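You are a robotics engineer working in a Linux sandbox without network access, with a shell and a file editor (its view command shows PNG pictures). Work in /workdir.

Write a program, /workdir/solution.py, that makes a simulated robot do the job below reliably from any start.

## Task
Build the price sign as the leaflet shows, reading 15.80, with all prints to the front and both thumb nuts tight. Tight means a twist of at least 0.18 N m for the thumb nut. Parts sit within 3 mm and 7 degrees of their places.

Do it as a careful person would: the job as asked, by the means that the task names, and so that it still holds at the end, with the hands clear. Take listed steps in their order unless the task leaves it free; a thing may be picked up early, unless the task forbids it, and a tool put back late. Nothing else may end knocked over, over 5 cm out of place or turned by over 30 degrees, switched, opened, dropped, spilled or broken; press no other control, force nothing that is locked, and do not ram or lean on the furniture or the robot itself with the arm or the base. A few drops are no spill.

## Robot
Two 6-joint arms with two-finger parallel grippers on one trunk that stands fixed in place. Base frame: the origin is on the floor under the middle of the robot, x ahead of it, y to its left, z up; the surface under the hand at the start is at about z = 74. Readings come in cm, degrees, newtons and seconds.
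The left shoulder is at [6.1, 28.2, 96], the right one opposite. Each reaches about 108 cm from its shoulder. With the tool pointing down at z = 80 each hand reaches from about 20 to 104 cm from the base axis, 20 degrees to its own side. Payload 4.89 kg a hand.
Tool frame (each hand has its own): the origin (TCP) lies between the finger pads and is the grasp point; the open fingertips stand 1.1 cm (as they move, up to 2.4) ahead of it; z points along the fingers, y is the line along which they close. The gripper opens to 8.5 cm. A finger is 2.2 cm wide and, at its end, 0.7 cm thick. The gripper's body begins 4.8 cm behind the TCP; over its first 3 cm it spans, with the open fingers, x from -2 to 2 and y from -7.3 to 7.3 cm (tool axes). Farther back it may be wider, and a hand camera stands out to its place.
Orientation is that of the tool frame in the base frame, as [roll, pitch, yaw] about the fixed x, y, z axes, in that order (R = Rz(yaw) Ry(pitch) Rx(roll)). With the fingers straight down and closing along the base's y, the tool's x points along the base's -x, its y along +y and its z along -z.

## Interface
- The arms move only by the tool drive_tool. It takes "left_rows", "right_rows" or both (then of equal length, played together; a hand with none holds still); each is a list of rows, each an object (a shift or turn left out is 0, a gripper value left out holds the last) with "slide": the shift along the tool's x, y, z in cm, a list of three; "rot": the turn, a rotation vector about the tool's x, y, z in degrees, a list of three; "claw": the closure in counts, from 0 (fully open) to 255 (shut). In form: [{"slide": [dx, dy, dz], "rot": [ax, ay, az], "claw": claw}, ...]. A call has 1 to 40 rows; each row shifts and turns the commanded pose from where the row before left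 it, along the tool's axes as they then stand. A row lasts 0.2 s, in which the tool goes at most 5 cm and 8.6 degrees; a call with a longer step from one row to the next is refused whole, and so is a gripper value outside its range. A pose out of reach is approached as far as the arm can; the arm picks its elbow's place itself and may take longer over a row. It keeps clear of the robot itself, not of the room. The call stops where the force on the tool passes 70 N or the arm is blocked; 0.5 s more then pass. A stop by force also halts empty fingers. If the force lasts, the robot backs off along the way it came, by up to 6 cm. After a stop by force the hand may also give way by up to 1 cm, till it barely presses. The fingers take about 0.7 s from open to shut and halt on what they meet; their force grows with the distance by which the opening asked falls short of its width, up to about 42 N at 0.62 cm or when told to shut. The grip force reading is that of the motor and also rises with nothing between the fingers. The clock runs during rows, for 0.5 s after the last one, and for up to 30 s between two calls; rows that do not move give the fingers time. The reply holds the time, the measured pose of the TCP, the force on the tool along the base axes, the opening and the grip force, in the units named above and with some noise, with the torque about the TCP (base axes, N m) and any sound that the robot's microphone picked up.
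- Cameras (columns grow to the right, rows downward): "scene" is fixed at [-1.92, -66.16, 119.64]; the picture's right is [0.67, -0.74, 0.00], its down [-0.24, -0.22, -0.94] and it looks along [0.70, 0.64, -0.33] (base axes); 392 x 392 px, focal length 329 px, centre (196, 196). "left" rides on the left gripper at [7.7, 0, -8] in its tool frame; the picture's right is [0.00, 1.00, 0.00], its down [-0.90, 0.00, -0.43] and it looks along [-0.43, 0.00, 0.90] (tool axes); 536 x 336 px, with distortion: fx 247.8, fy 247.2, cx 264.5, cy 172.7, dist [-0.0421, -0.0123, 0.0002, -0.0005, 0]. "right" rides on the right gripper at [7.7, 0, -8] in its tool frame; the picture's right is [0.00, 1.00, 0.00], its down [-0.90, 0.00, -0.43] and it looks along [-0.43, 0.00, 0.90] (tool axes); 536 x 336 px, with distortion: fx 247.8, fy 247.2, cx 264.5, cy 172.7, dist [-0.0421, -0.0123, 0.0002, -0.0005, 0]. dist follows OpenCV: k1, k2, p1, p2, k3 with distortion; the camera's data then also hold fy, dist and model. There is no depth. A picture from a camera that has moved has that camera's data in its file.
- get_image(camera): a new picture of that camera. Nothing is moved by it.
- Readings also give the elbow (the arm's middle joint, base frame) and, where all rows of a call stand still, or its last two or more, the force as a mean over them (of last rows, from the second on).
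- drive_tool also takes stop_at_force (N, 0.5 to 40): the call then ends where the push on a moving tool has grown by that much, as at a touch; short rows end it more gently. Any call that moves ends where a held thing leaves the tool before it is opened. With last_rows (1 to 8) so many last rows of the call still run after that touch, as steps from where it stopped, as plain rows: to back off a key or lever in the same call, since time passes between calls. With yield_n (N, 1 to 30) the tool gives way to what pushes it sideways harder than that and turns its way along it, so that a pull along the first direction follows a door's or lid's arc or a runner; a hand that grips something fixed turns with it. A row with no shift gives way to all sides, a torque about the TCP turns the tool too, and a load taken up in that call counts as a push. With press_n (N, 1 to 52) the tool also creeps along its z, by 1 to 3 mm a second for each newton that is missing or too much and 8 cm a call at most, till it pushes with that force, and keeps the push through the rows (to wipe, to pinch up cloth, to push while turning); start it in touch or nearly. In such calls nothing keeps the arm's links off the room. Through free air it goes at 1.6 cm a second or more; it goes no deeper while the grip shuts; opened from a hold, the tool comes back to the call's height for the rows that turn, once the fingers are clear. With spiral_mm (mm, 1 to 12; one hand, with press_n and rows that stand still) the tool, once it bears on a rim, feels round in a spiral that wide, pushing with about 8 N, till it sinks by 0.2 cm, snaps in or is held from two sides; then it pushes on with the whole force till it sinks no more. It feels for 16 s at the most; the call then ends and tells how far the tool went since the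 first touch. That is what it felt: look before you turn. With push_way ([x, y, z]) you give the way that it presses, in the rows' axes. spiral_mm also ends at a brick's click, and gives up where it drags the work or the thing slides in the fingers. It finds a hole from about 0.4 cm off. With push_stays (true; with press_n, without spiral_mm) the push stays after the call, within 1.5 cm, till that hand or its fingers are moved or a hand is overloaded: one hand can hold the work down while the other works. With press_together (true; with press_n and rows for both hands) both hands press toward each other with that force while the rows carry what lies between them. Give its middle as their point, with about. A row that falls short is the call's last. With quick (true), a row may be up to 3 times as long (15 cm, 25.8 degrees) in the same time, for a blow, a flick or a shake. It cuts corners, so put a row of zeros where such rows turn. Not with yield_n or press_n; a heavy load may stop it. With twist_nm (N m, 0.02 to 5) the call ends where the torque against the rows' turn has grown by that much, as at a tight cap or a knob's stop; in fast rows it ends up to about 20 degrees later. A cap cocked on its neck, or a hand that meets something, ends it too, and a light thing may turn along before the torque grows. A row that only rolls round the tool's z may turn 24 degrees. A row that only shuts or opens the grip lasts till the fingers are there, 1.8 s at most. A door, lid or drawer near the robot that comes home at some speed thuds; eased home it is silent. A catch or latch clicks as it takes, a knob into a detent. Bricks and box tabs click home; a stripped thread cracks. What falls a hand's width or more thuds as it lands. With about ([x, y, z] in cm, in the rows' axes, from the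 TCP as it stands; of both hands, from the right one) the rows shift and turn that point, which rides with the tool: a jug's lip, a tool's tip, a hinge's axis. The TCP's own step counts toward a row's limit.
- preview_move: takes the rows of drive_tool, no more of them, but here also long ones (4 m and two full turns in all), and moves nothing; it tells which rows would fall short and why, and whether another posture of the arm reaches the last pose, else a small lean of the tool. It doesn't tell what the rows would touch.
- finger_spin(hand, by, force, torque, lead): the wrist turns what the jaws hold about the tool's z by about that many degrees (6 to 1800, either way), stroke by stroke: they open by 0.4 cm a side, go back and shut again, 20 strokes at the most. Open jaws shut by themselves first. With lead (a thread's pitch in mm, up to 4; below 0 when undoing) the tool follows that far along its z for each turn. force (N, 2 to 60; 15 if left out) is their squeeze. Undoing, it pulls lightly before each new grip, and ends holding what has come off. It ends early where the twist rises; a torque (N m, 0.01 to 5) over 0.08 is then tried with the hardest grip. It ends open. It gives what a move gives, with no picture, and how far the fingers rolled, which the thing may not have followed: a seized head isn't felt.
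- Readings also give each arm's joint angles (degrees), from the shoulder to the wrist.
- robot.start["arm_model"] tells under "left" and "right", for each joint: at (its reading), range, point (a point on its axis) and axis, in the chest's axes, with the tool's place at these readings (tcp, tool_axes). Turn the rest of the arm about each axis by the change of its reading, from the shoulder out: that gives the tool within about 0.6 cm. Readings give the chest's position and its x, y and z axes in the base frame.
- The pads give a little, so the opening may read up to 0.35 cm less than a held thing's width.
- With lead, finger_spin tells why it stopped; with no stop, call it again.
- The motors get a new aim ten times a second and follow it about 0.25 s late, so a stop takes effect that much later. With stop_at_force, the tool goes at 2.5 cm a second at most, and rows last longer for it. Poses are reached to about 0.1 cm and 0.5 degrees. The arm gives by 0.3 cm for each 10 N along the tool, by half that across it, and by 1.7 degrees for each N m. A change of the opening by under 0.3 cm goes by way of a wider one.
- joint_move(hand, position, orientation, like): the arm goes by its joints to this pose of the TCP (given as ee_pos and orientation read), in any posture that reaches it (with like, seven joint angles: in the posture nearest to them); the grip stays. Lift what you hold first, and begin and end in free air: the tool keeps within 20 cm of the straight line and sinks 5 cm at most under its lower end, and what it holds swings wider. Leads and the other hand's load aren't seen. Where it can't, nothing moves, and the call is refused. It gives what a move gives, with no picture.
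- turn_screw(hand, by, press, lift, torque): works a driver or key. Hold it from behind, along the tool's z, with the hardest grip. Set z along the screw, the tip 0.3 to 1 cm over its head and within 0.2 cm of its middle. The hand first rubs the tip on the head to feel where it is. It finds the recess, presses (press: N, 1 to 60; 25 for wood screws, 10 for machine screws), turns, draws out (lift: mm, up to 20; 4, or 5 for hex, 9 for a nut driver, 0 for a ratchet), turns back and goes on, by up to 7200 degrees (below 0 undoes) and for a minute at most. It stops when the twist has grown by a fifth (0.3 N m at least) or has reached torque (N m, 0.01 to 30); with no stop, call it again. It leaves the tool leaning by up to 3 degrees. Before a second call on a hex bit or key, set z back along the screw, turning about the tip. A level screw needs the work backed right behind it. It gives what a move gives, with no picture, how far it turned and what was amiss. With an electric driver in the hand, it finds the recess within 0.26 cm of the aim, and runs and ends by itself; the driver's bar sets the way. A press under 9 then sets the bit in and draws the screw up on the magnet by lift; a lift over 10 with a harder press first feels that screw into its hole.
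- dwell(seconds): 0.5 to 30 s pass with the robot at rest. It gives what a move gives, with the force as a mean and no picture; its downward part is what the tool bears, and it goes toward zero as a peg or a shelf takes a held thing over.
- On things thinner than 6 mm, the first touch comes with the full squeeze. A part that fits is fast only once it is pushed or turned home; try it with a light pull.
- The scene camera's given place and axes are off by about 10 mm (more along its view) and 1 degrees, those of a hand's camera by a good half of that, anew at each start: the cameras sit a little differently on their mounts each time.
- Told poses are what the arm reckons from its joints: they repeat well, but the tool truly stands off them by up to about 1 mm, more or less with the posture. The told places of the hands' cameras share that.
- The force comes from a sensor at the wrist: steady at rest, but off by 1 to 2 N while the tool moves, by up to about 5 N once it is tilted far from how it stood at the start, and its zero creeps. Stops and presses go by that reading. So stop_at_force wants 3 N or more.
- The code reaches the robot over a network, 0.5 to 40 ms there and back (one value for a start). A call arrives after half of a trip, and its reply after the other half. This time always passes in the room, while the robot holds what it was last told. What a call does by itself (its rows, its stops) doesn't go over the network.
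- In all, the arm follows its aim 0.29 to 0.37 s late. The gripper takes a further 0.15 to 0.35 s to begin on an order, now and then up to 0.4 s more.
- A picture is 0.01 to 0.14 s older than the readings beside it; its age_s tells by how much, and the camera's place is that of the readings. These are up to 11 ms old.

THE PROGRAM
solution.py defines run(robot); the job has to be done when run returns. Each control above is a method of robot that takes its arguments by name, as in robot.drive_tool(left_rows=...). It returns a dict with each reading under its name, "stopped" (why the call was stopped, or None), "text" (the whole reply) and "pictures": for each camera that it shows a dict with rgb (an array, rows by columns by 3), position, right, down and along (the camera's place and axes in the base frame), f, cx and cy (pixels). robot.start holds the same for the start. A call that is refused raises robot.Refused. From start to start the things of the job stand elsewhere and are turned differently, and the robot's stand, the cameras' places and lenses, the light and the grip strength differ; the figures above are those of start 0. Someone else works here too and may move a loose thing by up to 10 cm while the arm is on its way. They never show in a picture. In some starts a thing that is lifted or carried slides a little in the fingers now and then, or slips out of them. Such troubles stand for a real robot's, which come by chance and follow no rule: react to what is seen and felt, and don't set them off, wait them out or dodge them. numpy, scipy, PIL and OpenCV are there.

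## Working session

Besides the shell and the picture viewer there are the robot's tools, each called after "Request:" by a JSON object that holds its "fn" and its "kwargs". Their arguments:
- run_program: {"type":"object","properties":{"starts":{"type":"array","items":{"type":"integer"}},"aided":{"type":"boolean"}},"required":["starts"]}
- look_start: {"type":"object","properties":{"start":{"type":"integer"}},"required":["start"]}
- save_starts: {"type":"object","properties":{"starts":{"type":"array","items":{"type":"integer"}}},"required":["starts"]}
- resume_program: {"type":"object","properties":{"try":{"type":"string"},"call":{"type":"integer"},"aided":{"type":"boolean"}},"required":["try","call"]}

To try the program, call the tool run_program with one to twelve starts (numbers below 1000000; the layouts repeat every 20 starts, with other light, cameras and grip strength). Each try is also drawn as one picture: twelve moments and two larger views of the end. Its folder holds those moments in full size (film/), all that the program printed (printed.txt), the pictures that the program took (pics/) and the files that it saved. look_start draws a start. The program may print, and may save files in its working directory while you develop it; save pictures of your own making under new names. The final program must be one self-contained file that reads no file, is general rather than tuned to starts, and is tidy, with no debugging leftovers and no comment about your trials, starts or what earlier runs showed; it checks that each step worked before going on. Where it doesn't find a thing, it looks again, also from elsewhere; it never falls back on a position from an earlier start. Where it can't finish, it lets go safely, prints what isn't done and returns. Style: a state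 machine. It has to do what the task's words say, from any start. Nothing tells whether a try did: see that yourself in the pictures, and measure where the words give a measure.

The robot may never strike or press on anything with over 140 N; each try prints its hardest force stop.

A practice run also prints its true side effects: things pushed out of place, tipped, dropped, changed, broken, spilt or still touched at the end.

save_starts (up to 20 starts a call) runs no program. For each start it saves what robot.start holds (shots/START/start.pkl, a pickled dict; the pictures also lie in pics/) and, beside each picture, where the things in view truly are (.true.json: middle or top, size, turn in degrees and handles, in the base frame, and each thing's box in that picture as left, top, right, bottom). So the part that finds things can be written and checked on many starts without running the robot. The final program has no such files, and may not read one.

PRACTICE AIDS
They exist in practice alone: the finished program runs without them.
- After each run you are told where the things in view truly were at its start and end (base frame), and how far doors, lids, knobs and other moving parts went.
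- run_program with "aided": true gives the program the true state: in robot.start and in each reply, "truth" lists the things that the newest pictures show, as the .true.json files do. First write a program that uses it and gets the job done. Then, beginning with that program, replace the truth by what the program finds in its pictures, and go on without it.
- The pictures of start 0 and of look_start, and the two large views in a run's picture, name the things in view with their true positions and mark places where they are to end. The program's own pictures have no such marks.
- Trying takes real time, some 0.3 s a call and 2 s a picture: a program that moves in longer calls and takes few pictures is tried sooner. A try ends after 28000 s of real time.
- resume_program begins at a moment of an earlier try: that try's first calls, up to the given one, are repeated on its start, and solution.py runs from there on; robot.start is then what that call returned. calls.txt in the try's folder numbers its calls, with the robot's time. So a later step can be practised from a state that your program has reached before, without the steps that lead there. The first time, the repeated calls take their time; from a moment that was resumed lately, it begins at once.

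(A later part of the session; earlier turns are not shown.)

```bash
cd /workdir && wc -l src/*.py solution.py && cmp solution.py v/final_057.py && echo same
```

```text
    82 src/a_geom.py
   177 src/b_vision.py
   197 src/c_fit.py
   101 src/d_parts.py
   416 src/e_arm.py
   123 src/f_map.py
   314 src/g_scene.py
   221 src/h_stray.py
   149 src/k_pinch.py
   656 src/m_job.py
   295 src/n_rescue.py
    28 src/p_end.py
   159 src/z_dev.py
  2672 solution.py
  5590 total
same
```

```bash
cd /workdir && cat src/e_arm.py
```

```text
# ---------------------------------------------------------------- arms

ROOM, TIGHT_ROOM = 1.5, 0.6
SAG = 2.0
SENSOR_LEVER = 0.14
TOUCH_TORQUE = 0.12
SWING_ORDERS = ((0.5, 0.5, 0.5, 0.5, 0.5, 0.5), (0.6, 0, 0, 0, 0, 0), (0, 1, 1, 1, 1, 1))
FELL_SHORT = 'it fell short'


class Trouble(Exception):
    """A step did not go as planned."""


def say(*words):
    print(*words, flush=True)


class Chain:
    """The joints of one arm."""

    def __init__(self, model, chest):
        self.used = [k for k, axis in enumerate(model['axis']) if any(axis)]
        self.rest, self.range = (np.array(model[key], float)[self.used] for key in ('at', 'range'))
        self.points = apply(chest, np.array(model['point'])[self.used])
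        self.axes = np.array(model['axis'], float)[self.used] @ chest[:3, :3].T
        self.axes /= np.linalg.norm(self.axes, axis=1, keepdims=True)
        self.tool = chest @ frame(model['tcp'], Rotation.from_matrix(np.array(model['tool_axes']).T).as_matrix())
        self.range[:, 0] += 3
        self.range[:, 1] -= 3
        self.range[2, 0] += 9

    def forward(self, joints):
        turns = Rotation.from_rotvec(self.axes * np.radians(joints - self.rest)[:, None]).as_matrix()
        R, t = np.eye(3), np.zeros(3)
        points, axes = np.empty((6, 3)), np.empty((6, 3))
        for k in range(6):
            points[k], axes[k] = R @ self.points[k] + t, R @ self.axes[k]
            R = R @ turns[k]
            t = points[k] - R @ self.points[k]
        return frame(t, R) @ self.tool, points, axes

    def solve(self, goal, joints):
        """The joints next to the given ones that reach the goal, and their places; None if there are none."""
        for _ in range(25):
            T, points, axes = self.forward(joints)
            error = np.r_[goal[:3, 3] - T[:3, 3], 20 * cv2.Rodrigues(goal[:3, :3] @ T[:3, :3].T)[0].ravel()]
            if np.abs(error).max() < 0.05:
                inside = (joints > self.range[:, 0]).all() and (joints < self.range[:, 1]).all()
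                return (joints, points) if inside else None
            J = np.r_[np.cross(axes, T[:3, 3] - points).T, 20 * axes.T]
            step = np.degrees(np.linalg.solve(J.T @ J + 0.5 * np.eye(6), J.T @ error))
            joints = joints + step * min(1.0, 25 / np.abs(step).max())
        return None


def hand_balls(opening):
    """The hand, its camera and its wrist as balls (x, y, z, radius) in the tool frame."""
    tip, y = finger_tip(opening), opening / 2
    half = [(x, y + 0.35, tip - z, 0.38) for x in (-0.75, 0.75) for z in (0.38, 1.2, 2.1, 3.0)]
    half += [(0, y + 0.6, tip - z, 0.85) for z in (1.6, 2.8)]
    half += [(x, y + 1.1, tip - 4.4, 1.1) for x in (-1, 1)]
    half += [(0, min(y + 2.8, 5.8), tip - 5.8, 1.6), (0, 5.2, -7.8, 2.0), (0, 2.8, -6.9, 2.0)]
    half += [(side * x, out, -8.9, 1.3) for side in (-1, 1) for x, out in ((3.9, 1.0), (2.8, 2.9))]
    balls = half + [(x, -y, z, r) for x, y, z, r in half]
    balls += [(0, 0, -z, 4.1) for z in (11.7, 14.5, 17.5, 20.5)]
    return np.array(balls + [(0, 0, -6.9, 2.0), (8.1, 0, -9.0, 2.4), (5, 0, -11, 1.6)])


def bounds(solids):
    """The lowest and the highest corner of a box round the solids."""
    signs = np.array([(x, y, z) for x in (-1, 1) for y in (-1, 1) for z in (-1, 1)])
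    corners = np.vstack([apply(s.pose, signs * s.half) for s in solids])
    return corners.min(0), corners.max(0)


def body_balls(body, sag=0.0):
    """A body as small balls, lengthened downward by sag."""
    low, high = bounds(body.solids)
    low[2] -= sag
    grid = np.meshgrid(*(np.linspace(a + 0.15, b - 0.15, max(2, int((b - a) / 1.2) + 1)) for a, b in zip(low, high)))
    points = apply(body.pose, np.stack(grid, -1).reshape(-1, 3))
    return np.c_[points, np.full(len(points), 0.15)]


class Obstacles:
    """Boxes to keep clear of, and the table."""

    def __init__(self, bodies, floor):
        boxes = [(b.pose @ b.solids[0].pose, *bounds([s.moved(inv(b.solids[0].pose)) for s in b.solids]))
                 for b in bodies]
        frames = np.array([inv(T @ frame((low + high) / 2)) for T, low, high in boxes]).reshape(-1, 4, 4)
        self.turns, self.shifts = frames[:, :3, :3].transpose(0, 2, 1), frames[:, None, :3, 3]
        self.halves = np.array([(high - low) / 2 for _, low, high in boxes]).reshape(-1, 1, 3)
        self.floor = floor

    def distances(self, points):
        outside = np.abs(points.reshape(-1, 3) @ self.turns + self.shifts) - self.halves
        distance = np.linalg.norm(np.maximum(outside, 0), axis=2) + np.minimum(outside.max(2), 0)
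        return distance.min(0, initial=99.0).reshape(points.shape[:-1])

    def clearance(self, balls):
        return (self.distances(balls[:, :3]) - balls[:, 3]).min()

    def clearances(self, poses, balls):
        """The least distance of the balls from the boxes and the floor, for each of the poses."""
        points = balls[:, :3] @ poses[:, :3, :3].transpose(0, 2, 1) + poses[:, None, :3, 3]
        return (np.minimum(self.distances(points), points[..., 2] - self.floor) - balls[:, 3]).min(1)

    def height(self, balls, cruise):
        return (balls[:, 2] - balls[:, 3]).min() - max(self.floor, TABLE_HEIGHT + cruise)


def pieces(bodies):
    """Each solid of the bodies as a body of its own."""
    return [Body([s], body.pose) for body in bodies for s in body.solids]


def between(A, B, count):
    """count poses from A to B, without A."""
    spin = Rotation.from_matrix(A[:3, :3].T @ B[:3, :3]).as_rotvec()
    return [frame(A[:3, 3] + (B[:3, 3] - A[:3, 3]) * k / count,
                  A[:3, :3] @ Rotation.from_rotvec(spin * k / count).as_matrix()) for k in range(1, count + 1)]


def line(A, B, stride=3.5, swing=8.0):
    distance, angle = gap(A, B)
    return between(A, B, max(1, int(np.ceil(max(distance / stride, angle / swing) - 1e-6))))


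def rows_through(start, poses):
    """The rows through the poses, and where they end. Rows count in hundredths; each makes up for the one before."""
    rows = []
    for T in poses:
        step = frame_step(inv(start) @ T)
        slide, rot = step[:3].round(2), np.degrees(step[3:]).round(2)
        rows.append({'slide': slide.tolist(), 'rot': rot.tolist()})
        start = start @ step_frame(np.r_[slide, np.radians(rot)])
    return rows, start


def heading(T):
    """The turn of a hand about the vertical; 0 has its camera toward the robot."""
    return float(np.degrees(np.arctan2(-T[0, 1], T[1, 1])))


def sweep(A, B, about):
    """Poses from A to B on a straight line, turning by the given angle about the vertical."""
    lean = frame(rot=(turn('z', -about) @ B)[:3, :3], pos=B[:3, 3])
    distance, angle = gap(A, lean)
    count = max(1, int(np.ceil(max(distance / 3.5, (angle + abs(about)) / 8.0))))
    return [frame(T[:3, 3], turn('z', about * (k + 1) / count)[:3, :3] @ T[:3, :3])
            for k, T in enumerate(between(A, lean, count))]


class Arm:
    """One arm with its hand and camera."""

    def __init__(self, robot, side):
        self.robot, self.side = robot, side
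        start = robot.start
        self.chain = Chain(start['arm_model'][side], frame(start['chest position'], np.array(start['chest axes']).T))
        self.read(start)
        self.aim = self.pose
        self.load, self.held_width = None, 0.0
        picture = robot.get_image(camera=side)['pictures'][side]
        axes = Rotation.from_matrix(np.column_stack([picture[k] for k in ('right', 'down', 'along')])).as_matrix()
        self.camera = Camera(picture, inv(self.pose) @ frame(picture['position'], axes))

    def read(self, reply):
        def value(name):
            return np.array(reply[f'{self.side}_{name}'], float)

        self.pose = frame(value('ee_pos'), Rotation.from_euler('xyz', value('orientation'), degrees=True).as_matrix())
        self.opening, self.force = float(value('opening')), value('ft_force')
        self.squeeze, self.text = float(value('gripper_force')), reply['text']  # dev
        self.torque = value('torque') + np.cross(SENSOR_LEVER * self.pose[:3, 2], self.force)
        self.joints = value('joint angles')[self.chain.used]
        self.stopped = reply['stopped']

    def look(self):
        rgb = self.robot.get_image(camera=self.side)['pictures'][self.side]['rgb']
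        masks = finger_solids(self.opening)
        if self.load is not None:
            masks += [Solid('unknown', self.load.pose @ s.pose, s.half + 0.1, s.is_round) for s in self.load.solids]
        return View(self.camera, rgb, self.pose, masks)

    def drive(self, rows, **options):
        self.read(self.robot.drive_tool(**{f'{self.side}_rows': rows}, **options))
        if self.stopped:
            self.aim = self.pose
        if self.lost_load:
            raise Trouble('the part slipped out of the fingers')

    @property
    def lost_load(self):
        return self.load is not None and self.opening < self.held_width / 2

    def follow(self, path, **options):
        """Go through the poses, one a row. False if something stopped the arm."""
        for first in range(0, len(path), 40):
            rows, self.aim = rows_through(self.aim, path[first:first + 40])
            self.drive(rows, **options)
            if self.stopped:
                return False
            distance, angle = gap(self.aim, self.pose)
            if distance > 1.0 or angle > 3.0:
                self.aim, self.stopped = self.pose, FELL_SHORT
                return False
        return True

    def slide(self, goal, stride=3.5, **options):
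        return self.follow(line(self.aim, goal, stride), **options)

    def feel(self, goal, force=6.0, stride=0.1):
        """Creep to the goal. False if the hand met something on the way."""
        return self.slide(goal, stride, stop_at_force=force)

    def probe(self, goal):
        """Creep to the goal by short calls. A touch at one end of a long part turns it in the fingers with hardly
        any force, but shows in the torque at the wrist. False if the part met something."""
        free = self.torque
        return all(self.feel(T) and abs((self.torque - free) @ self.pose[:3, 1]) < TOUCH_TORQUE
                   for T in line(self.aim, goal, 0.3))

    def rise(self, height, stride=1.5):
        """Go straight up, also from a touch."""
        self.insist(self.slide(shift(z=height) @ self.aim, stride, stop_at_force=30))

    def settle(self, goal, point=(0, 0, 0), within=0.03):
        """Work against the joints' friction till the point (tool frame) is at its goal, seen from above."""
        for attempt in range(8):
            miss = apply(goal, point) - apply(self.pose, point)
            spin = Rotation.from_matrix(goal[:3, :3] @ self.pose[:3, :3].T).as_rotvec()
            square = np.degrees(np.abs(spin)).max() < 0.25 + 0.03 * attempt
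            if square and np.hypot(*miss[:2]) < within * (1 + 0.1 * attempt) and abs(miss[2]) < 0.12:
                break
            gain = 1.0 if np.linalg.norm(miss) > 0.15 else 0.7
            centre = frame(apply(self.aim, point))
            nudge = step_frame(np.r_[gain * miss, (0.0 if square else gain) * spin])
            self.insist(self.slide(centre @ nudge @ inv(centre) @ self.aim, 1.0))

    def open(self, width, wait=0):
        self.drive([{'claw': int(np.clip(round((8.53 - width) / 0.0334), 0, 255))}] + [{}] * wait)

    def shut(self):
        self.drive([{'claw': 255}])

    def balls(self, T, joint_places, opening=None, load=None):
        """The arm as balls. The forearm's end gets a wider berth where it comes down among the things."""
        balls = hand_balls(self.opening if opening is None else opening)
        if load is not None:
            balls = np.vstack([balls, load])
        elbow, wrist, cross = joint_places[2:5]
        links = [(*(wrist + (elbow - wrist) * k / 5), 5.0 if k < 5 else 7.5) for k in range(1, 6)]
        links += [(*wrist, np.interp(wrist[2] - TABLE_HEIGHT, (17, 21), (9, 5)))]
        links += [(*p, 4.8) for p in (cross, (cross + wrist) / 2, apply(T, (0, 0, -24.2)))]
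        return np.vstack([np.c_[apply(T, balls[:, :3]), balls[:, 3]], links])

    def reach(self, goal):
        """The joints and their places at the goal; None if it is out of reach."""
        joints = self.joints.copy()
        bearing = np.degrees(np.arctan2(*(goal[:2, 3] - self.chain.points[0, :2])[::-1]))
        pan = bearing * self.chain.axes[0, 2]
        roll = wrap(pan - heading(goal) * self.chain.axes[0, 2])
        joints[[0, 1, 2, 3, 4, 5]] = pan, 15, 90, 105, 90, np.clip(roll, -150, 150)
        for extra in (0, -360, 360):
            found = self.chain.solve(goal, joints + [0, 0, 0, 0, 0, extra])
            if found is not None or abs(roll) < 130:
                break
        return found

    def room(self, path, obstacles, joints, enough=-99.0, opening=None, cruise=0.0):
        """The least clearance along the path, and the joints at its end; (-99, None) if it can't be followed.
        With an opening, it is that of an empty hand."""
        load = None if self.load is None or opening is not None else body_balls(self.load, SAG)
        least = 99.0
        for T in path:
            found = self.chain.solve(T, joints)
            if found is None and gap(T, self.aim)[0] < 4:
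                found = self.joints, self.chain.forward(self.joints)[1]
            if found is None:
                return -99.0, None
            joints = found[0]
            balls = self.balls(T, found[1], opening, load)
            least = min(least, obstacles.clearance(balls), obstacles.height(balls, cruise) + 1.0)
            if least < enough:
                break
        return least, joints

    def can_pinch(self, tool, opening, obstacles, room):
        """Whether the open hand has that much room to go in to the pose, and can rise from there."""
        there = self.reach(tool)
        return there is not None and self.reach(shift(z=6) @ tool) is not None and \
            self.room([tool, tool @ shift(z=-6)], obstacles, there[0], opening=opening)[0] > room

    def can_follow(self, path):
        """Whether the robot finds the path in reach and clear of its own body."""
        poses = [path[k] for k in np.unique(np.linspace(0, len(path) - 1, 40).round().astype(int))]
        return 'short' not in self.robot.preview_move(**{f'{self.side}_rows': rows_through(self.aim, poses)[0]})['text']

    def route(self, goal, obstacles, then=(), margin=ROOM):
        """A free path to the goal, from which the arm can go on through the poses in then; None if there is none."""
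        paths = chain(islice(self.arches(goal, obstacles, margin), 3), islice(self.swings(goal, obstacles, margin), 3))
        return next((path for path in paths if self.can_follow(path + list(then))), None)

    def arches(self, goal, obstacles, margin):
        """The free paths to the goal that go up, across (round things, if need be) and down."""
        there = self.reach(goal)
        if there is None or max(lean_of(self.aim), lean_of(goal)) > 78:
            return
        start = self.aim
        about = wrap(heading(goal) - heading(start))
        wanted = ((there[0][0] - self.joints[0]) - (there[0][5] - self.joints[5])) * self.chain.axes[0, 2]
        about += 360 * round((wanted - about) / 360)
        first = min(margin, self.room([start], obstacles, self.joints)[0] - 0.15)
        last = min(margin, self.room([goal], obstacles, there[0])[0] - 0.15)
        if last < 0:
            return
        span = goal[:2, 3] - start[:2, 3]
        aside = np.array([-span[1], span[0]]) / max(np.linalg.norm(span), 1e-6)
        lowest = min(start[2, 3], goal[2, 3])
        cruise = 0 if np.linalg.norm(span) < 2 else 9 if self.load is None else 2.5
        options = [(rise, cap, bow) for rise in (0, 3, 6, 9, 12, 16, 20, 25, 31) for cap in (99, 9, 3)
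                   for bow in (0, -7, 7, -14, 14) if cap == 99 or cap < rise]
        for rise, cap, bow in sorted(options, key=lambda o: o[0] + 1.5 * abs(o[2]) + 6 * (o[1] < 99)):
            high, over = (shift(z=np.clip(lowest + rise - T[2, 3], 0, cap)) @ T for T in (start, goal))
            across = sweep(high, over, about)
            if bow or cap < 99:
                half = (len(across) + 1) // 2
                middle = shift(*(aside * bow), max(0, lowest + rise - across[half - 1][2, 3])) @ across[half - 1]
                part = about * half / len(across)
                across = sweep(high, middle, part) + sweep(middle, over, about - part)
            legs = [(line(start, high), first, 0), (across, margin, cruise), (line(over, goal), last, 0)]
            joints, path, previous = self.joints, [], start
            for leg, enough, height in legs:
                fine = [T for A, B in zip([previous] + leg, leg) for T in line(A, B, 1.8, 8.5)]
                least, joints = self.room(fine, obstacles, joints, enough, cruise=height)
                if joints is None or least < enough:
                    break
                if max(gap(previous, leg[-1])) > 1e-3:
                    path += leg + [leg[-1]]
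                previous = leg[-1]
            else:
                yield path or [goal]

    def posture(self, goal):
        """The joints for a pose in which the tool may point any way; None if there are none."""
        pan = np.degrees(np.arctan2(*(goal[:2, 3] - self.chain.points[0, :2])[::-1])) * self.chain.axes[0, 2]
        tries = (self.chain.solve(goal, np.array([pan, 15, 95, bend, 90, roll]))
                 for bend in (110, 30, 190) for roll in (0, -90, 90, -160, 160))
        return next((found[0] for found in tries if found is not None and abs(found[0][4] - 90) < 55), None)

    def swings(self, goal, obstacles, margin):
        """For a hand that leans far: the free paths by evenly turning joints to the goal, or to above it and down."""
        here = self.chain.solve(self.aim, self.joints)
        if here is None or max(lean_of(self.aim), lean_of(goal)) < 35:
            return
        enough = min(margin, self.room([self.aim], obstacles, self.joints)[0] - 0.15)
        for rise, shares in product((0, 10, 22), SWING_ORDERS):
            there = self.posture(shift(z=rise) @ goal)
            if there is not None:
                via = here[0] + (there - here[0]) * shares
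                turns = [joints for A, B in ((here[0], via), (via, there))
                         for joints in np.linspace(A, B, int(np.abs(B - A).sum() / 8) + 2)[1:]]
                poses = [self.chain.forward(joints)[0] for joints in turns] + [goal]
                path = [T for A, B in zip([self.aim] + poses, poses) for T in line(A, B)]
                third, later = len(path) // 3, max(enough, 0.3)
                least, joints = self.room(path[:third], obstacles, self.joints, enough)
                if least >= enough and self.room(path[third:], obstacles, joints, later)[0] >= later:
                    yield path

    def draw_up(self, height, obstacles):
        """Raise the empty hand. From the end of its reach on, it rises toward the shoulder, if that way is free."""
        top = shift(z=height) @ self.aim
        straight = list(takewhile(lambda T: self.chain.solve(T, self.joints), line(self.aim, top, 1.5)))
        if self.follow(straight, stop_at_force=30) and gap(self.aim, top)[0] > 0.3:
            inward, places = self.chain.points[0, :2] - top[:2, 3], self.chain.forward(self.joints)[1]
            slant = line(self.aim, shift(*(10 * inward / np.linalg.norm(inward))) @ top, 1.5)
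            if all(obstacles.clearance(self.balls(T, places)) > 0.3 for T in slant):
                self.follow(slant, stop_at_force=15)

    def get_clear(self, obstacles):
        """If the arm stands close to something, take it a short way to where it has more room."""
        here, options = self.room([self.aim], obstacles, self.joints)[0], []
        for way in ((0, 0, 8), (0, 8, 0), (0, -8, 0), (-8, 0, 0), (8, 0, 0)) if here < ROOM else ():
            path = line(self.aim, shift(*way) @ self.aim, 1.5)
            least, joints = self.room(path, obstacles, self.joints)
            if least > here - 0.15:
                options.append((self.room(path[-1:], obstacles, joints)[0], path))
        room, path = max(options, key=lambda option: option[0], default=(here, None))
        if room > here + 1:
            self.follow(path, stop_at_force=15)

    def back_off(self, distance):
        self.insist(self.slide(self.aim @ shift(z=-distance), 1.0, stop_at_force=30))

    def travel(self, goal, obstacles, *others):
        """Go to the goal or, if there is no free way to it, to one of the others."""
        for margin, T in product((ROOM, TIGHT_ROOM), (goal, *others)):
            path = self.route(T, obstacles, margin=margin)
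            if path is not None:
                return self.insist(self.follow(path) or gap(self.pose, T)[0] < 2.5)
        raise Trouble(f'the {self.side} arm has no free way to {np.round(goal[:3, 3], 1)}')

    def insist(self, arrived):
        if not arrived:
            raise Trouble(f'the {self.side} arm was stopped: {self.stopped}')

    def facing(self, target, yaw, distance, lean=0.0, above=8.0):
        """The tool pose from which the camera sees the target at that distance, a little above the picture's middle."""
        R = turn('z', yaw) @ turn('y', lean) @ DOWN
        ray = np.array([0, -np.sin(np.radians(above)), np.cos(np.radians(above))])
        return frame(np.asarray(target) - apply(R @ self.camera.mount, ray * distance), R[:3, :3])
```

```bash
cd /workdir && cat src/n_rescue.py src/p_end.py
```

```text
    # ------------------------------------------------------------ states: a part that has fallen

    def recover(self):
        """Look from high up for a part that has slipped out or is not where it should be."""
        scene, arm, part, how = self.scene, self.arm, self.part, self.how
        if arm.load is not None:
            part.pose, arm.load = arm.pose @ arm.load.pose, None
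        if part in scene.things:
            scene.things.remove(part)
        part.carrier, part.astray, self.pinch, self.grip = None, True, None, None
        self.shaken = part.kind in ('tile', 'post')
        self.floor = TABLE_HEIGHT + max(12, how.seat + how.entry + part.height + 2)
        arm.draw_up(np.clip(self.floor + 4 - arm.aim[2, 3], 0.5, 10), self.obstacles(arm))
        near = part.middle
        self.stand_up()
        self.use(self.arms_for(near[1] if abs(near[1]) > 14 else 0)[0])
        self.arm.open(8.5)
        searches = [self.wide_views(near)]
        if self.false_leads:
            searches.append(self.back_views())
            self.look_over()
            searches.append(self.overview)
        leads = [lead for views in searches if views for lead in Silhouette(part, views, scene).candidates(near)]
        note('leads', *[np.r_[part.middle_at(pose), merit] for pose, merit in leads])

        def promise(lead):
            spot, merit = part.middle_at(lead[0]), lead[1]
            followed = sum(np.linalg.norm(spot - old) < 4 for old in self.false_leads)
            return merit - 0.005 * np.linalg.norm(spot[:2] - near[:2]) - 0.15 * followed

        self.leads = [pose for pose, _ in sorted(leads, key=promise, reverse=True)[:2]] + [part.pose]
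        return 'examine'

    def examine(self):
        """Follow the next lead, and measure from close by how the part lies."""
        scene, part = self.scene, self.part
        if not self.leads:
            raise Trouble(f'the {part.name} was not found')
        lead, size = self.leads.pop(0), np.ptp(bounds(part.solids), axis=0).max()
        spot = part.middle_at(lead)
        height = spot[2] - TABLE_HEIGHT
        self.floor = TABLE_HEIGHT + np.clip(height + min(size / 2, height) + 3, 10, 31)
        distances = max(20, 1.2 * size) + np.array([0, 4, 9, 15])
        for arm in self.arms_for(spot[1] if abs(spot[1]) > 14 else 0):
            self.use(arm)
            arm.open(8.5)
            views = taken(self.peek(spot, yaw, distances, (0, 12), (0, 25, -25, 50, -50)) for yaw in (-100, 0, 100))
            if len(views) > 1:
                break
        pose, merit = Silhouette(part, views, scene).trace(lead) if len(views) > 1 else (None, 0.0)
        note('merit', len(views), merit)
        if merit < LEAST_MERIT - 0.01 * min(len(self.false_leads), 18):
            self.false_leads.append(spot)
            return 'examine'
        part.pose = pose
        if part.kind == 'bar' and tilt_of(pose) > 90:
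            part.pose = pose @ shift(z=1.4) @ turn('x', 180)
        if part.kind == 'post' and tilt_of(pose) < 10:
            part.pose = pose @ turn('z', groove_turn(views, part) or 0)
        oriented = part.kind not in PRINTED or orient(part, views)
        if not oriented and abs(pose[2, 1]) < 0.8:
            fronts = [self.peek(part.middle, heading(pose) + more, distances + 4, (-22, -12, 0), (0, 20, -20, 40, -40))
                      for more in (90, -90)]
            oriented = orient(part, taken(fronts))
        scene.things.append(part)
        self.floor, self.side_view, self.oriented = TABLE_HEIGHT, views[len(views) // 2], oriented
        traced(self, oriented)
        return 'take_up'

    def take_up(self):
        """Go on in the usual way if the part stands upright with room for the hand; else it has to be pinched."""
        part = self.part
        holder = self.scene.square_up(part) if part.kind in PRINTED else None
        note('holder', getattr(holder, 'kind', None), error(self, part))
        if part.kind == 'nut' and tilt_of(part.pose) < 10 and self.near_seat(0.4):
            part.pose, part.carrier, part.astray = self.seat(0), self.base, False
            return 'choose'
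        if self.oriented and tilt_of(part.pose) < 4 and len(self.failed_grips) < 4:
            part.pose = planar(*part.pose[:3, 3], yaw_of(part.pose))
            arm = self.best_arm()
            if self.grips(arm)[0].room > 0.3:
                self.use(arm)
                part.carrier = holder
                return 'approach'
        return 'rescue'

    def fits_sign(self, arm, pinch):
        """Whether the arm can put the board or the star in its place while it holds it that way."""
        tool = self.seat(0) @ pinch.hold
        if self.part.kind in RESTS or not self.oriented or pinch.width > 1 or lean_of(tool) > 50:
            return False
        there = arm.reach(tool)
        if there is None or arm.reach(shift(z=self.how.hover + 2) @ tool) is None:
            return False
        return arm.room([tool], self.obstacles(arm, self.part), there[0], opening=pinch.opening)[0] > 0.5

    def ranked_pinches(self):
        """The pinches of the part, each with an arm, best first."""
        part, options = self.part, []
        others = [t for t in self.scene.things if t is not part] + self.scene.walls()
        for pinch, arm in product(pinches(part, others)[:200], self.arms.values()):
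            tool = part.pose @ pinch.hold
            tried = sum(gap(tool, old)[0] < 1.5 and gap(tool, old)[1] < 40 for old in self.pinched)
            across = max(0.0, -np.sign(HOMES[arm.side][1, 3]) * tool[1, 3])
            worth = pinch.merit - 0.4 * tried - max(0.01 * across, 0.04 * across - 0.45) + 0.05 * (arm is self.arm)
            if part.kind not in RESTS:
                worth += 1.2 if self.fits_sign(arm, pinch) else 1.0 * leaves_room(part, pinch)
            options.append((worth, pinch, arm))
        return [option[1:] for option in sorted(options, key=lambda option: -option[0])]

    def reach_pinch(self):
        """Bring a hand to just short of the best pinch that it has a free way to; gives that pinch, or None."""
        others, tries = self.scene.shapes(self.part), {arm: 0 for arm in self.arms.values()}
        for pinch, arm in self.ranked_pinches():
            tool = self.part.pose @ pinch.hold
            if tries[arm] > 12 or not arm.can_pinch(tool, pinch.opening, others, -0.05):
                continue
            tries[arm] += 1
            self.use(arm)
            arm.open(pinch.opening)
            path = arm.route(tool @ shift(z=-6), self.obstacles(arm), (tool, shift(z=6) @ tool))
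            if path is not None:
                self.pinched.append(tool)
                arm.insist(arm.follow(path))
                return pinch
        return None

    def rescue(self):
        """Pinch the part as it lies, and lift it."""
        part = self.part
        if len(self.pinched) >= MOST_PINCHES:
            return 'give_up'
        pinch = self.reach_pinch()
        if pinch is None:
            return 'drag'
        arm, tool = self.arm, part.pose @ pinch.hold
        direct = self.fits_sign(arm, pinch)
        note('pinch', arm.side, pinch.width, pinch.merit, 'lean', lean_of(tool), lean_of(pinch.rest @ pinch.hold), 'rest', tilt_of(pinch.rest), pinch.drop)
        arm.insist(arm.slide(tool @ shift(z=-2), 1.0, stop_at_force=8))
        arm.settle(tool @ shift(z=-2), within=0.06)
        if not arm.feel(arm.aim @ shift(z=2)):
            arm.insist(gap(arm.pose, tool)[0] < 0.5)
            arm.back_off(finger_tip(pinch.width) - finger_tip(pinch.opening) + 0.03)
        arm.shut()
        note('pinched', arm.opening, arm.squeeze, arm.force, brief(inv(tool) @ arm.pose))
        if abs(arm.opening - pinch.width) > 0.4 + 0.05 * pinch.width:
            raise Trouble(f'the fingers did not close on the {part.name}')
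        self.scene.things.remove(part)
        self.pinch, arm.held_width = pinch, pinch.width
        arm.load = Body(part.solids, frame((inv(arm.pose) @ part.pose)[:3, 3], pinch.hold[:3, :3].T))
        arm.load.pose[1, 3] = inv(pinch.hold)[1, 3]
        arm.insist(arm.slide(shift(z=5) @ arm.aim, 0.5, stop_at_force=15))
        look(self, 'lifted')
        if direct:
            self.pinch, self.grip, part.astray = None, Grip(arm, 0, 0, 0, 0), False
            return 'carry'
        self.offers = 0
        return 'set_down' if part.kind in RESTS or not leaves_room(part, pinch) else 'offer'

    def resting_places(self):
        """The free places for the pinched part, best first. Where it is to lie, the next pinch has to be in reach."""
        part, rest, others = self.part, self.pinch.rest, self.scene.shapes(self.part)
        places = self.scene.free_places(part, rest, self.arm.pose @ self.arm.load.pose, self.pinched[:-1])
        options = list(product(sequels(part, rest) if tilt_of(rest) > 80 else (), self.arms.values()))

        def hindered(place):
            return sum(not arm.can_pinch(place @ pinch.hold, pinch.opening, others, 0.5) for pinch, arm in options)

        return sorted(places, key=lambda place: max(hindered(place), len(options) / 2))

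    def set_down(self):
        """Bring the pinched part to its rest at a free place."""
        scene, part, arm, pinch = self.scene, self.part, self.arm, self.pinch
        obstacles = self.obstacles(arm)
        for place in self.resting_places():
            goal = self.over(place, pinch.drop)
            there, clear = arm.reach(goal), goal @ shift(z=-6)
            if there is not None and arm.room([shift(z=2.5) @ goal], obstacles, there[0])[0] > 0.3 \
                    and arm.room([goal], obstacles, there[0], opening=pinch.opening)[0] > 0.3:
                path = arm.route(shift(z=4.5) @ goal, obstacles, (goal, clear, shift(z=8) @ clear))
                if path is not None:
                    break
        else:
            raise Trouble(f'the {arm.side} arm has no free way to a free place')
        arm.insist(arm.follow(path))
        if arm.slide(shift(z=1.5) @ goal, 0.5, stop_at_force=8):
            arm.settle(shift(z=1.5) @ goal, within=0.2)
            arm.feel(shift(z=-1.5 - 0.6 * (pinch.drop == 0)) @ arm.aim, 5.0)
        note('set', str(arm.stopped)[:20], arm.force, brief(inv(place) @ arm.pose @ arm.load.pose))
        look(self, 'set')
        self.let_go(place, None)
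        self.stand_up()
        scene.things.remove(part)
        self.pinch, self.leads, self.failed_grips = None, [part.pose], []
        return 'examine'

    def drag(self):
        """Press a fingertip on a part that the fingers can't get round, and draw it to where there is more room."""
        scene, part = self.scene, self.part
        for (tool, way), arm in product(drags(part, scene.shapes(part))[:40], self.both_arms):
            if arm.reach(tool) is not None and arm.reach(way @ tool) is not None:
                self.use(arm)
                arm.shut()
                path = arm.route(shift(z=6) @ tool, self.obstacles(arm), (tool, way @ tool))
                if path is not None:
                    break
        else:
            raise Trouble(f'no hand has a free way to the {part.name}')
        self.pinched.append(tool)
        note('drag', arm.side, brief(tool), way[:2, 3])
        arm.insist(arm.follow(path))
        if arm.slide(shift(z=1.0) @ tool, 0.5, stop_at_force=8) and not arm.feel(shift(z=-0.5) @ tool, 4.0):
            arm.drive(rows_through(arm.aim, line(arm.aim, way @ arm.aim, 0.4))[0], press_n=5, yield_n=10)
            arm.aim = arm.pose
            part.pose = way @ part.pose
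        self.stand_up()
        scene.things.remove(part)
        self.leads = [part.pose]
        return 'examine'

    # ------------------------------------------------------------ states: from one hand to the other

    def offer(self):
        """Hold the board or the star, which can't stand by itself, upright in the air for the other hand."""
        scene, part, arm = self.scene, self.part, self.arm
        taker, options = self.other(arm), []
        for (x, y), yaw in product(MEETING_SPOTS, range(0, 360, 15)):
            place = planar(x, y, MEETING_HEIGHT, yaw)
            joints = arm.posture(self.over(place, 0))
            if joints is not None and taker.reach(planar(x, y, MEETING_HEIGHT + 16, 0) @ DOWN) is not None:
                strain = abs(joints[4] - 90) + 0.5 * abs(joints[2] - 105) + 0.1 * abs(joints[5] - arm.joints[5])
                options.append((strain + 0.3 * max(0, abs(joints[3] - 90) - 60), place))
        arm.slide(shift(z=max(0.0, MEETING_HEIGHT - arm.aim[2, 3])) @ arm.aim, 2.0, stop_at_force=15)
        for _, place in sorted(options, key=lambda option: option[0])[:15]:
            goal = self.over(place, 0)
            path = arm.route(goal, self.obstacles(arm), [goal @ shift(z=-8)])
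            if path is not None:
                break
        else:
            raise Trouble(f'the {arm.side} arm has no free way to the other hand')
        note('offer', brief(place), lean_of(goal))
        arm.insist(arm.follow(path))
        arm.settle(goal, within=0.2)
        scene.things.append(part)
        scene.hand = pieces([Body(hand_solids(arm.opening), arm.pose)])
        self.giver, self.arm = arm, taker
        return 'hand_over'

    def hand_over(self):
        """See with the free hand's camera how the other hand holds the part; take it if it is upright."""
        scene, part, giver = self.scene, self.part, self.giver
        giver.read(self.robot.dwell(seconds=0.5))
        part.pose, self.offers = giver.pose @ giver.load.pose, self.offers + 1
        if giver.lost_load or self.offers > MOST_OFFERS:
            self.end_offer()
            return 'recover' if giver.lost_load else 'set_down'
        self.arm.open(8.5)
        far = heading(part.pose) + (90 if part.pose[:3, 1] @ giver.pose[:3, 2] < 0 else -90)
        views = taken(self.peek(part.middle, far + more, (22, 26, 30), (-22, -12, 0), (0, 15, -15))
                      for more in (-40, 40, 0))
        share, miss = scene.measure(part, views, HELD_STEPS, spread(0.5, 0.3, 0.3, 4, 2, 3))
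        note('offered', len(views), share, brief(miss))
        if share < 0.35:
            raise Trouble(f'the {part.name} was not seen in the {giver.side} hand')
        part.pose = part.pose @ miss
        self.oriented = self.oriented or orient(part, views)
        giver.load.pose = inv(giver.pose) @ part.pose
        traced(self, self.oriented)
        if not self.oriented:
            raise Trouble(f'the print of the {part.name} was not seen')
        if tilt_of(part.pose) > 3:
            self.end_offer()
            return 'offer'
        part.pose, self.side_view = planar(*part.pose[:3, 3], yaw_of(part.pose)), views[-1]
        return 'approach'

    def end_offer(self):
        """Go on with the hand that holds the part."""
        self.use(self.giver)
        self.scene.things.remove(self.part)
        self.giver, self.scene.hand = None, []

    def part_hands(self):
        """Both hands hold the part: the first lets go and leaves."""
        arm, giver = self.arm, self.giver
        giver.load = None
        giver.open(self.pinch.opening)
        giver.slide(giver.aim @ shift(z=-7), 1.0, stop_at_force=30)
        arm.slide(shift(z=4) @ arm.aim, 1.0, stop_at_force=12)
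        self.scene.hand = pieces([Body(hand_solids(arm.opening), arm.pose),
                                  Body(arm.load.solids, arm.pose @ arm.load.pose)])
        self.go_home(giver)
        self.giver, self.pinch, self.scene.hand = None, None, []
        return 'carry'

    # ------------------------------------------------------------ states: ending

    def give_up(self):
        """Set down what a hand still holds, and let go."""
        if self.giver is not None:
            self.end_offer() if self.arm.load is None else self.part_hands()
        if self.arm.lost_load:
            self.arm.load = None
        if self.arm.load is not None:
            self.set_down() if self.pinch else self.put_back()
        elif self.part is not None:
            self.withdraw()
        return 'finish'

    def finish(self):
        self.use(self.other(self.arm))
        self.go_home(self.arm)
        return 'end'

    def report(self):
        undone = [name for step, (name, _) in enumerate(STEPS) if step not in self.fitted]
        if undone:
            say('Not done; still to be fitted:', ', '.join(undone))
        if self.unconfirmed:
            say('Fitted, but not seen to sit right:', ', '.join(self.unconfirmed))
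        if not undone and not self.unconfirmed:
            say('The sign is built, and both nuts are tight.')
```

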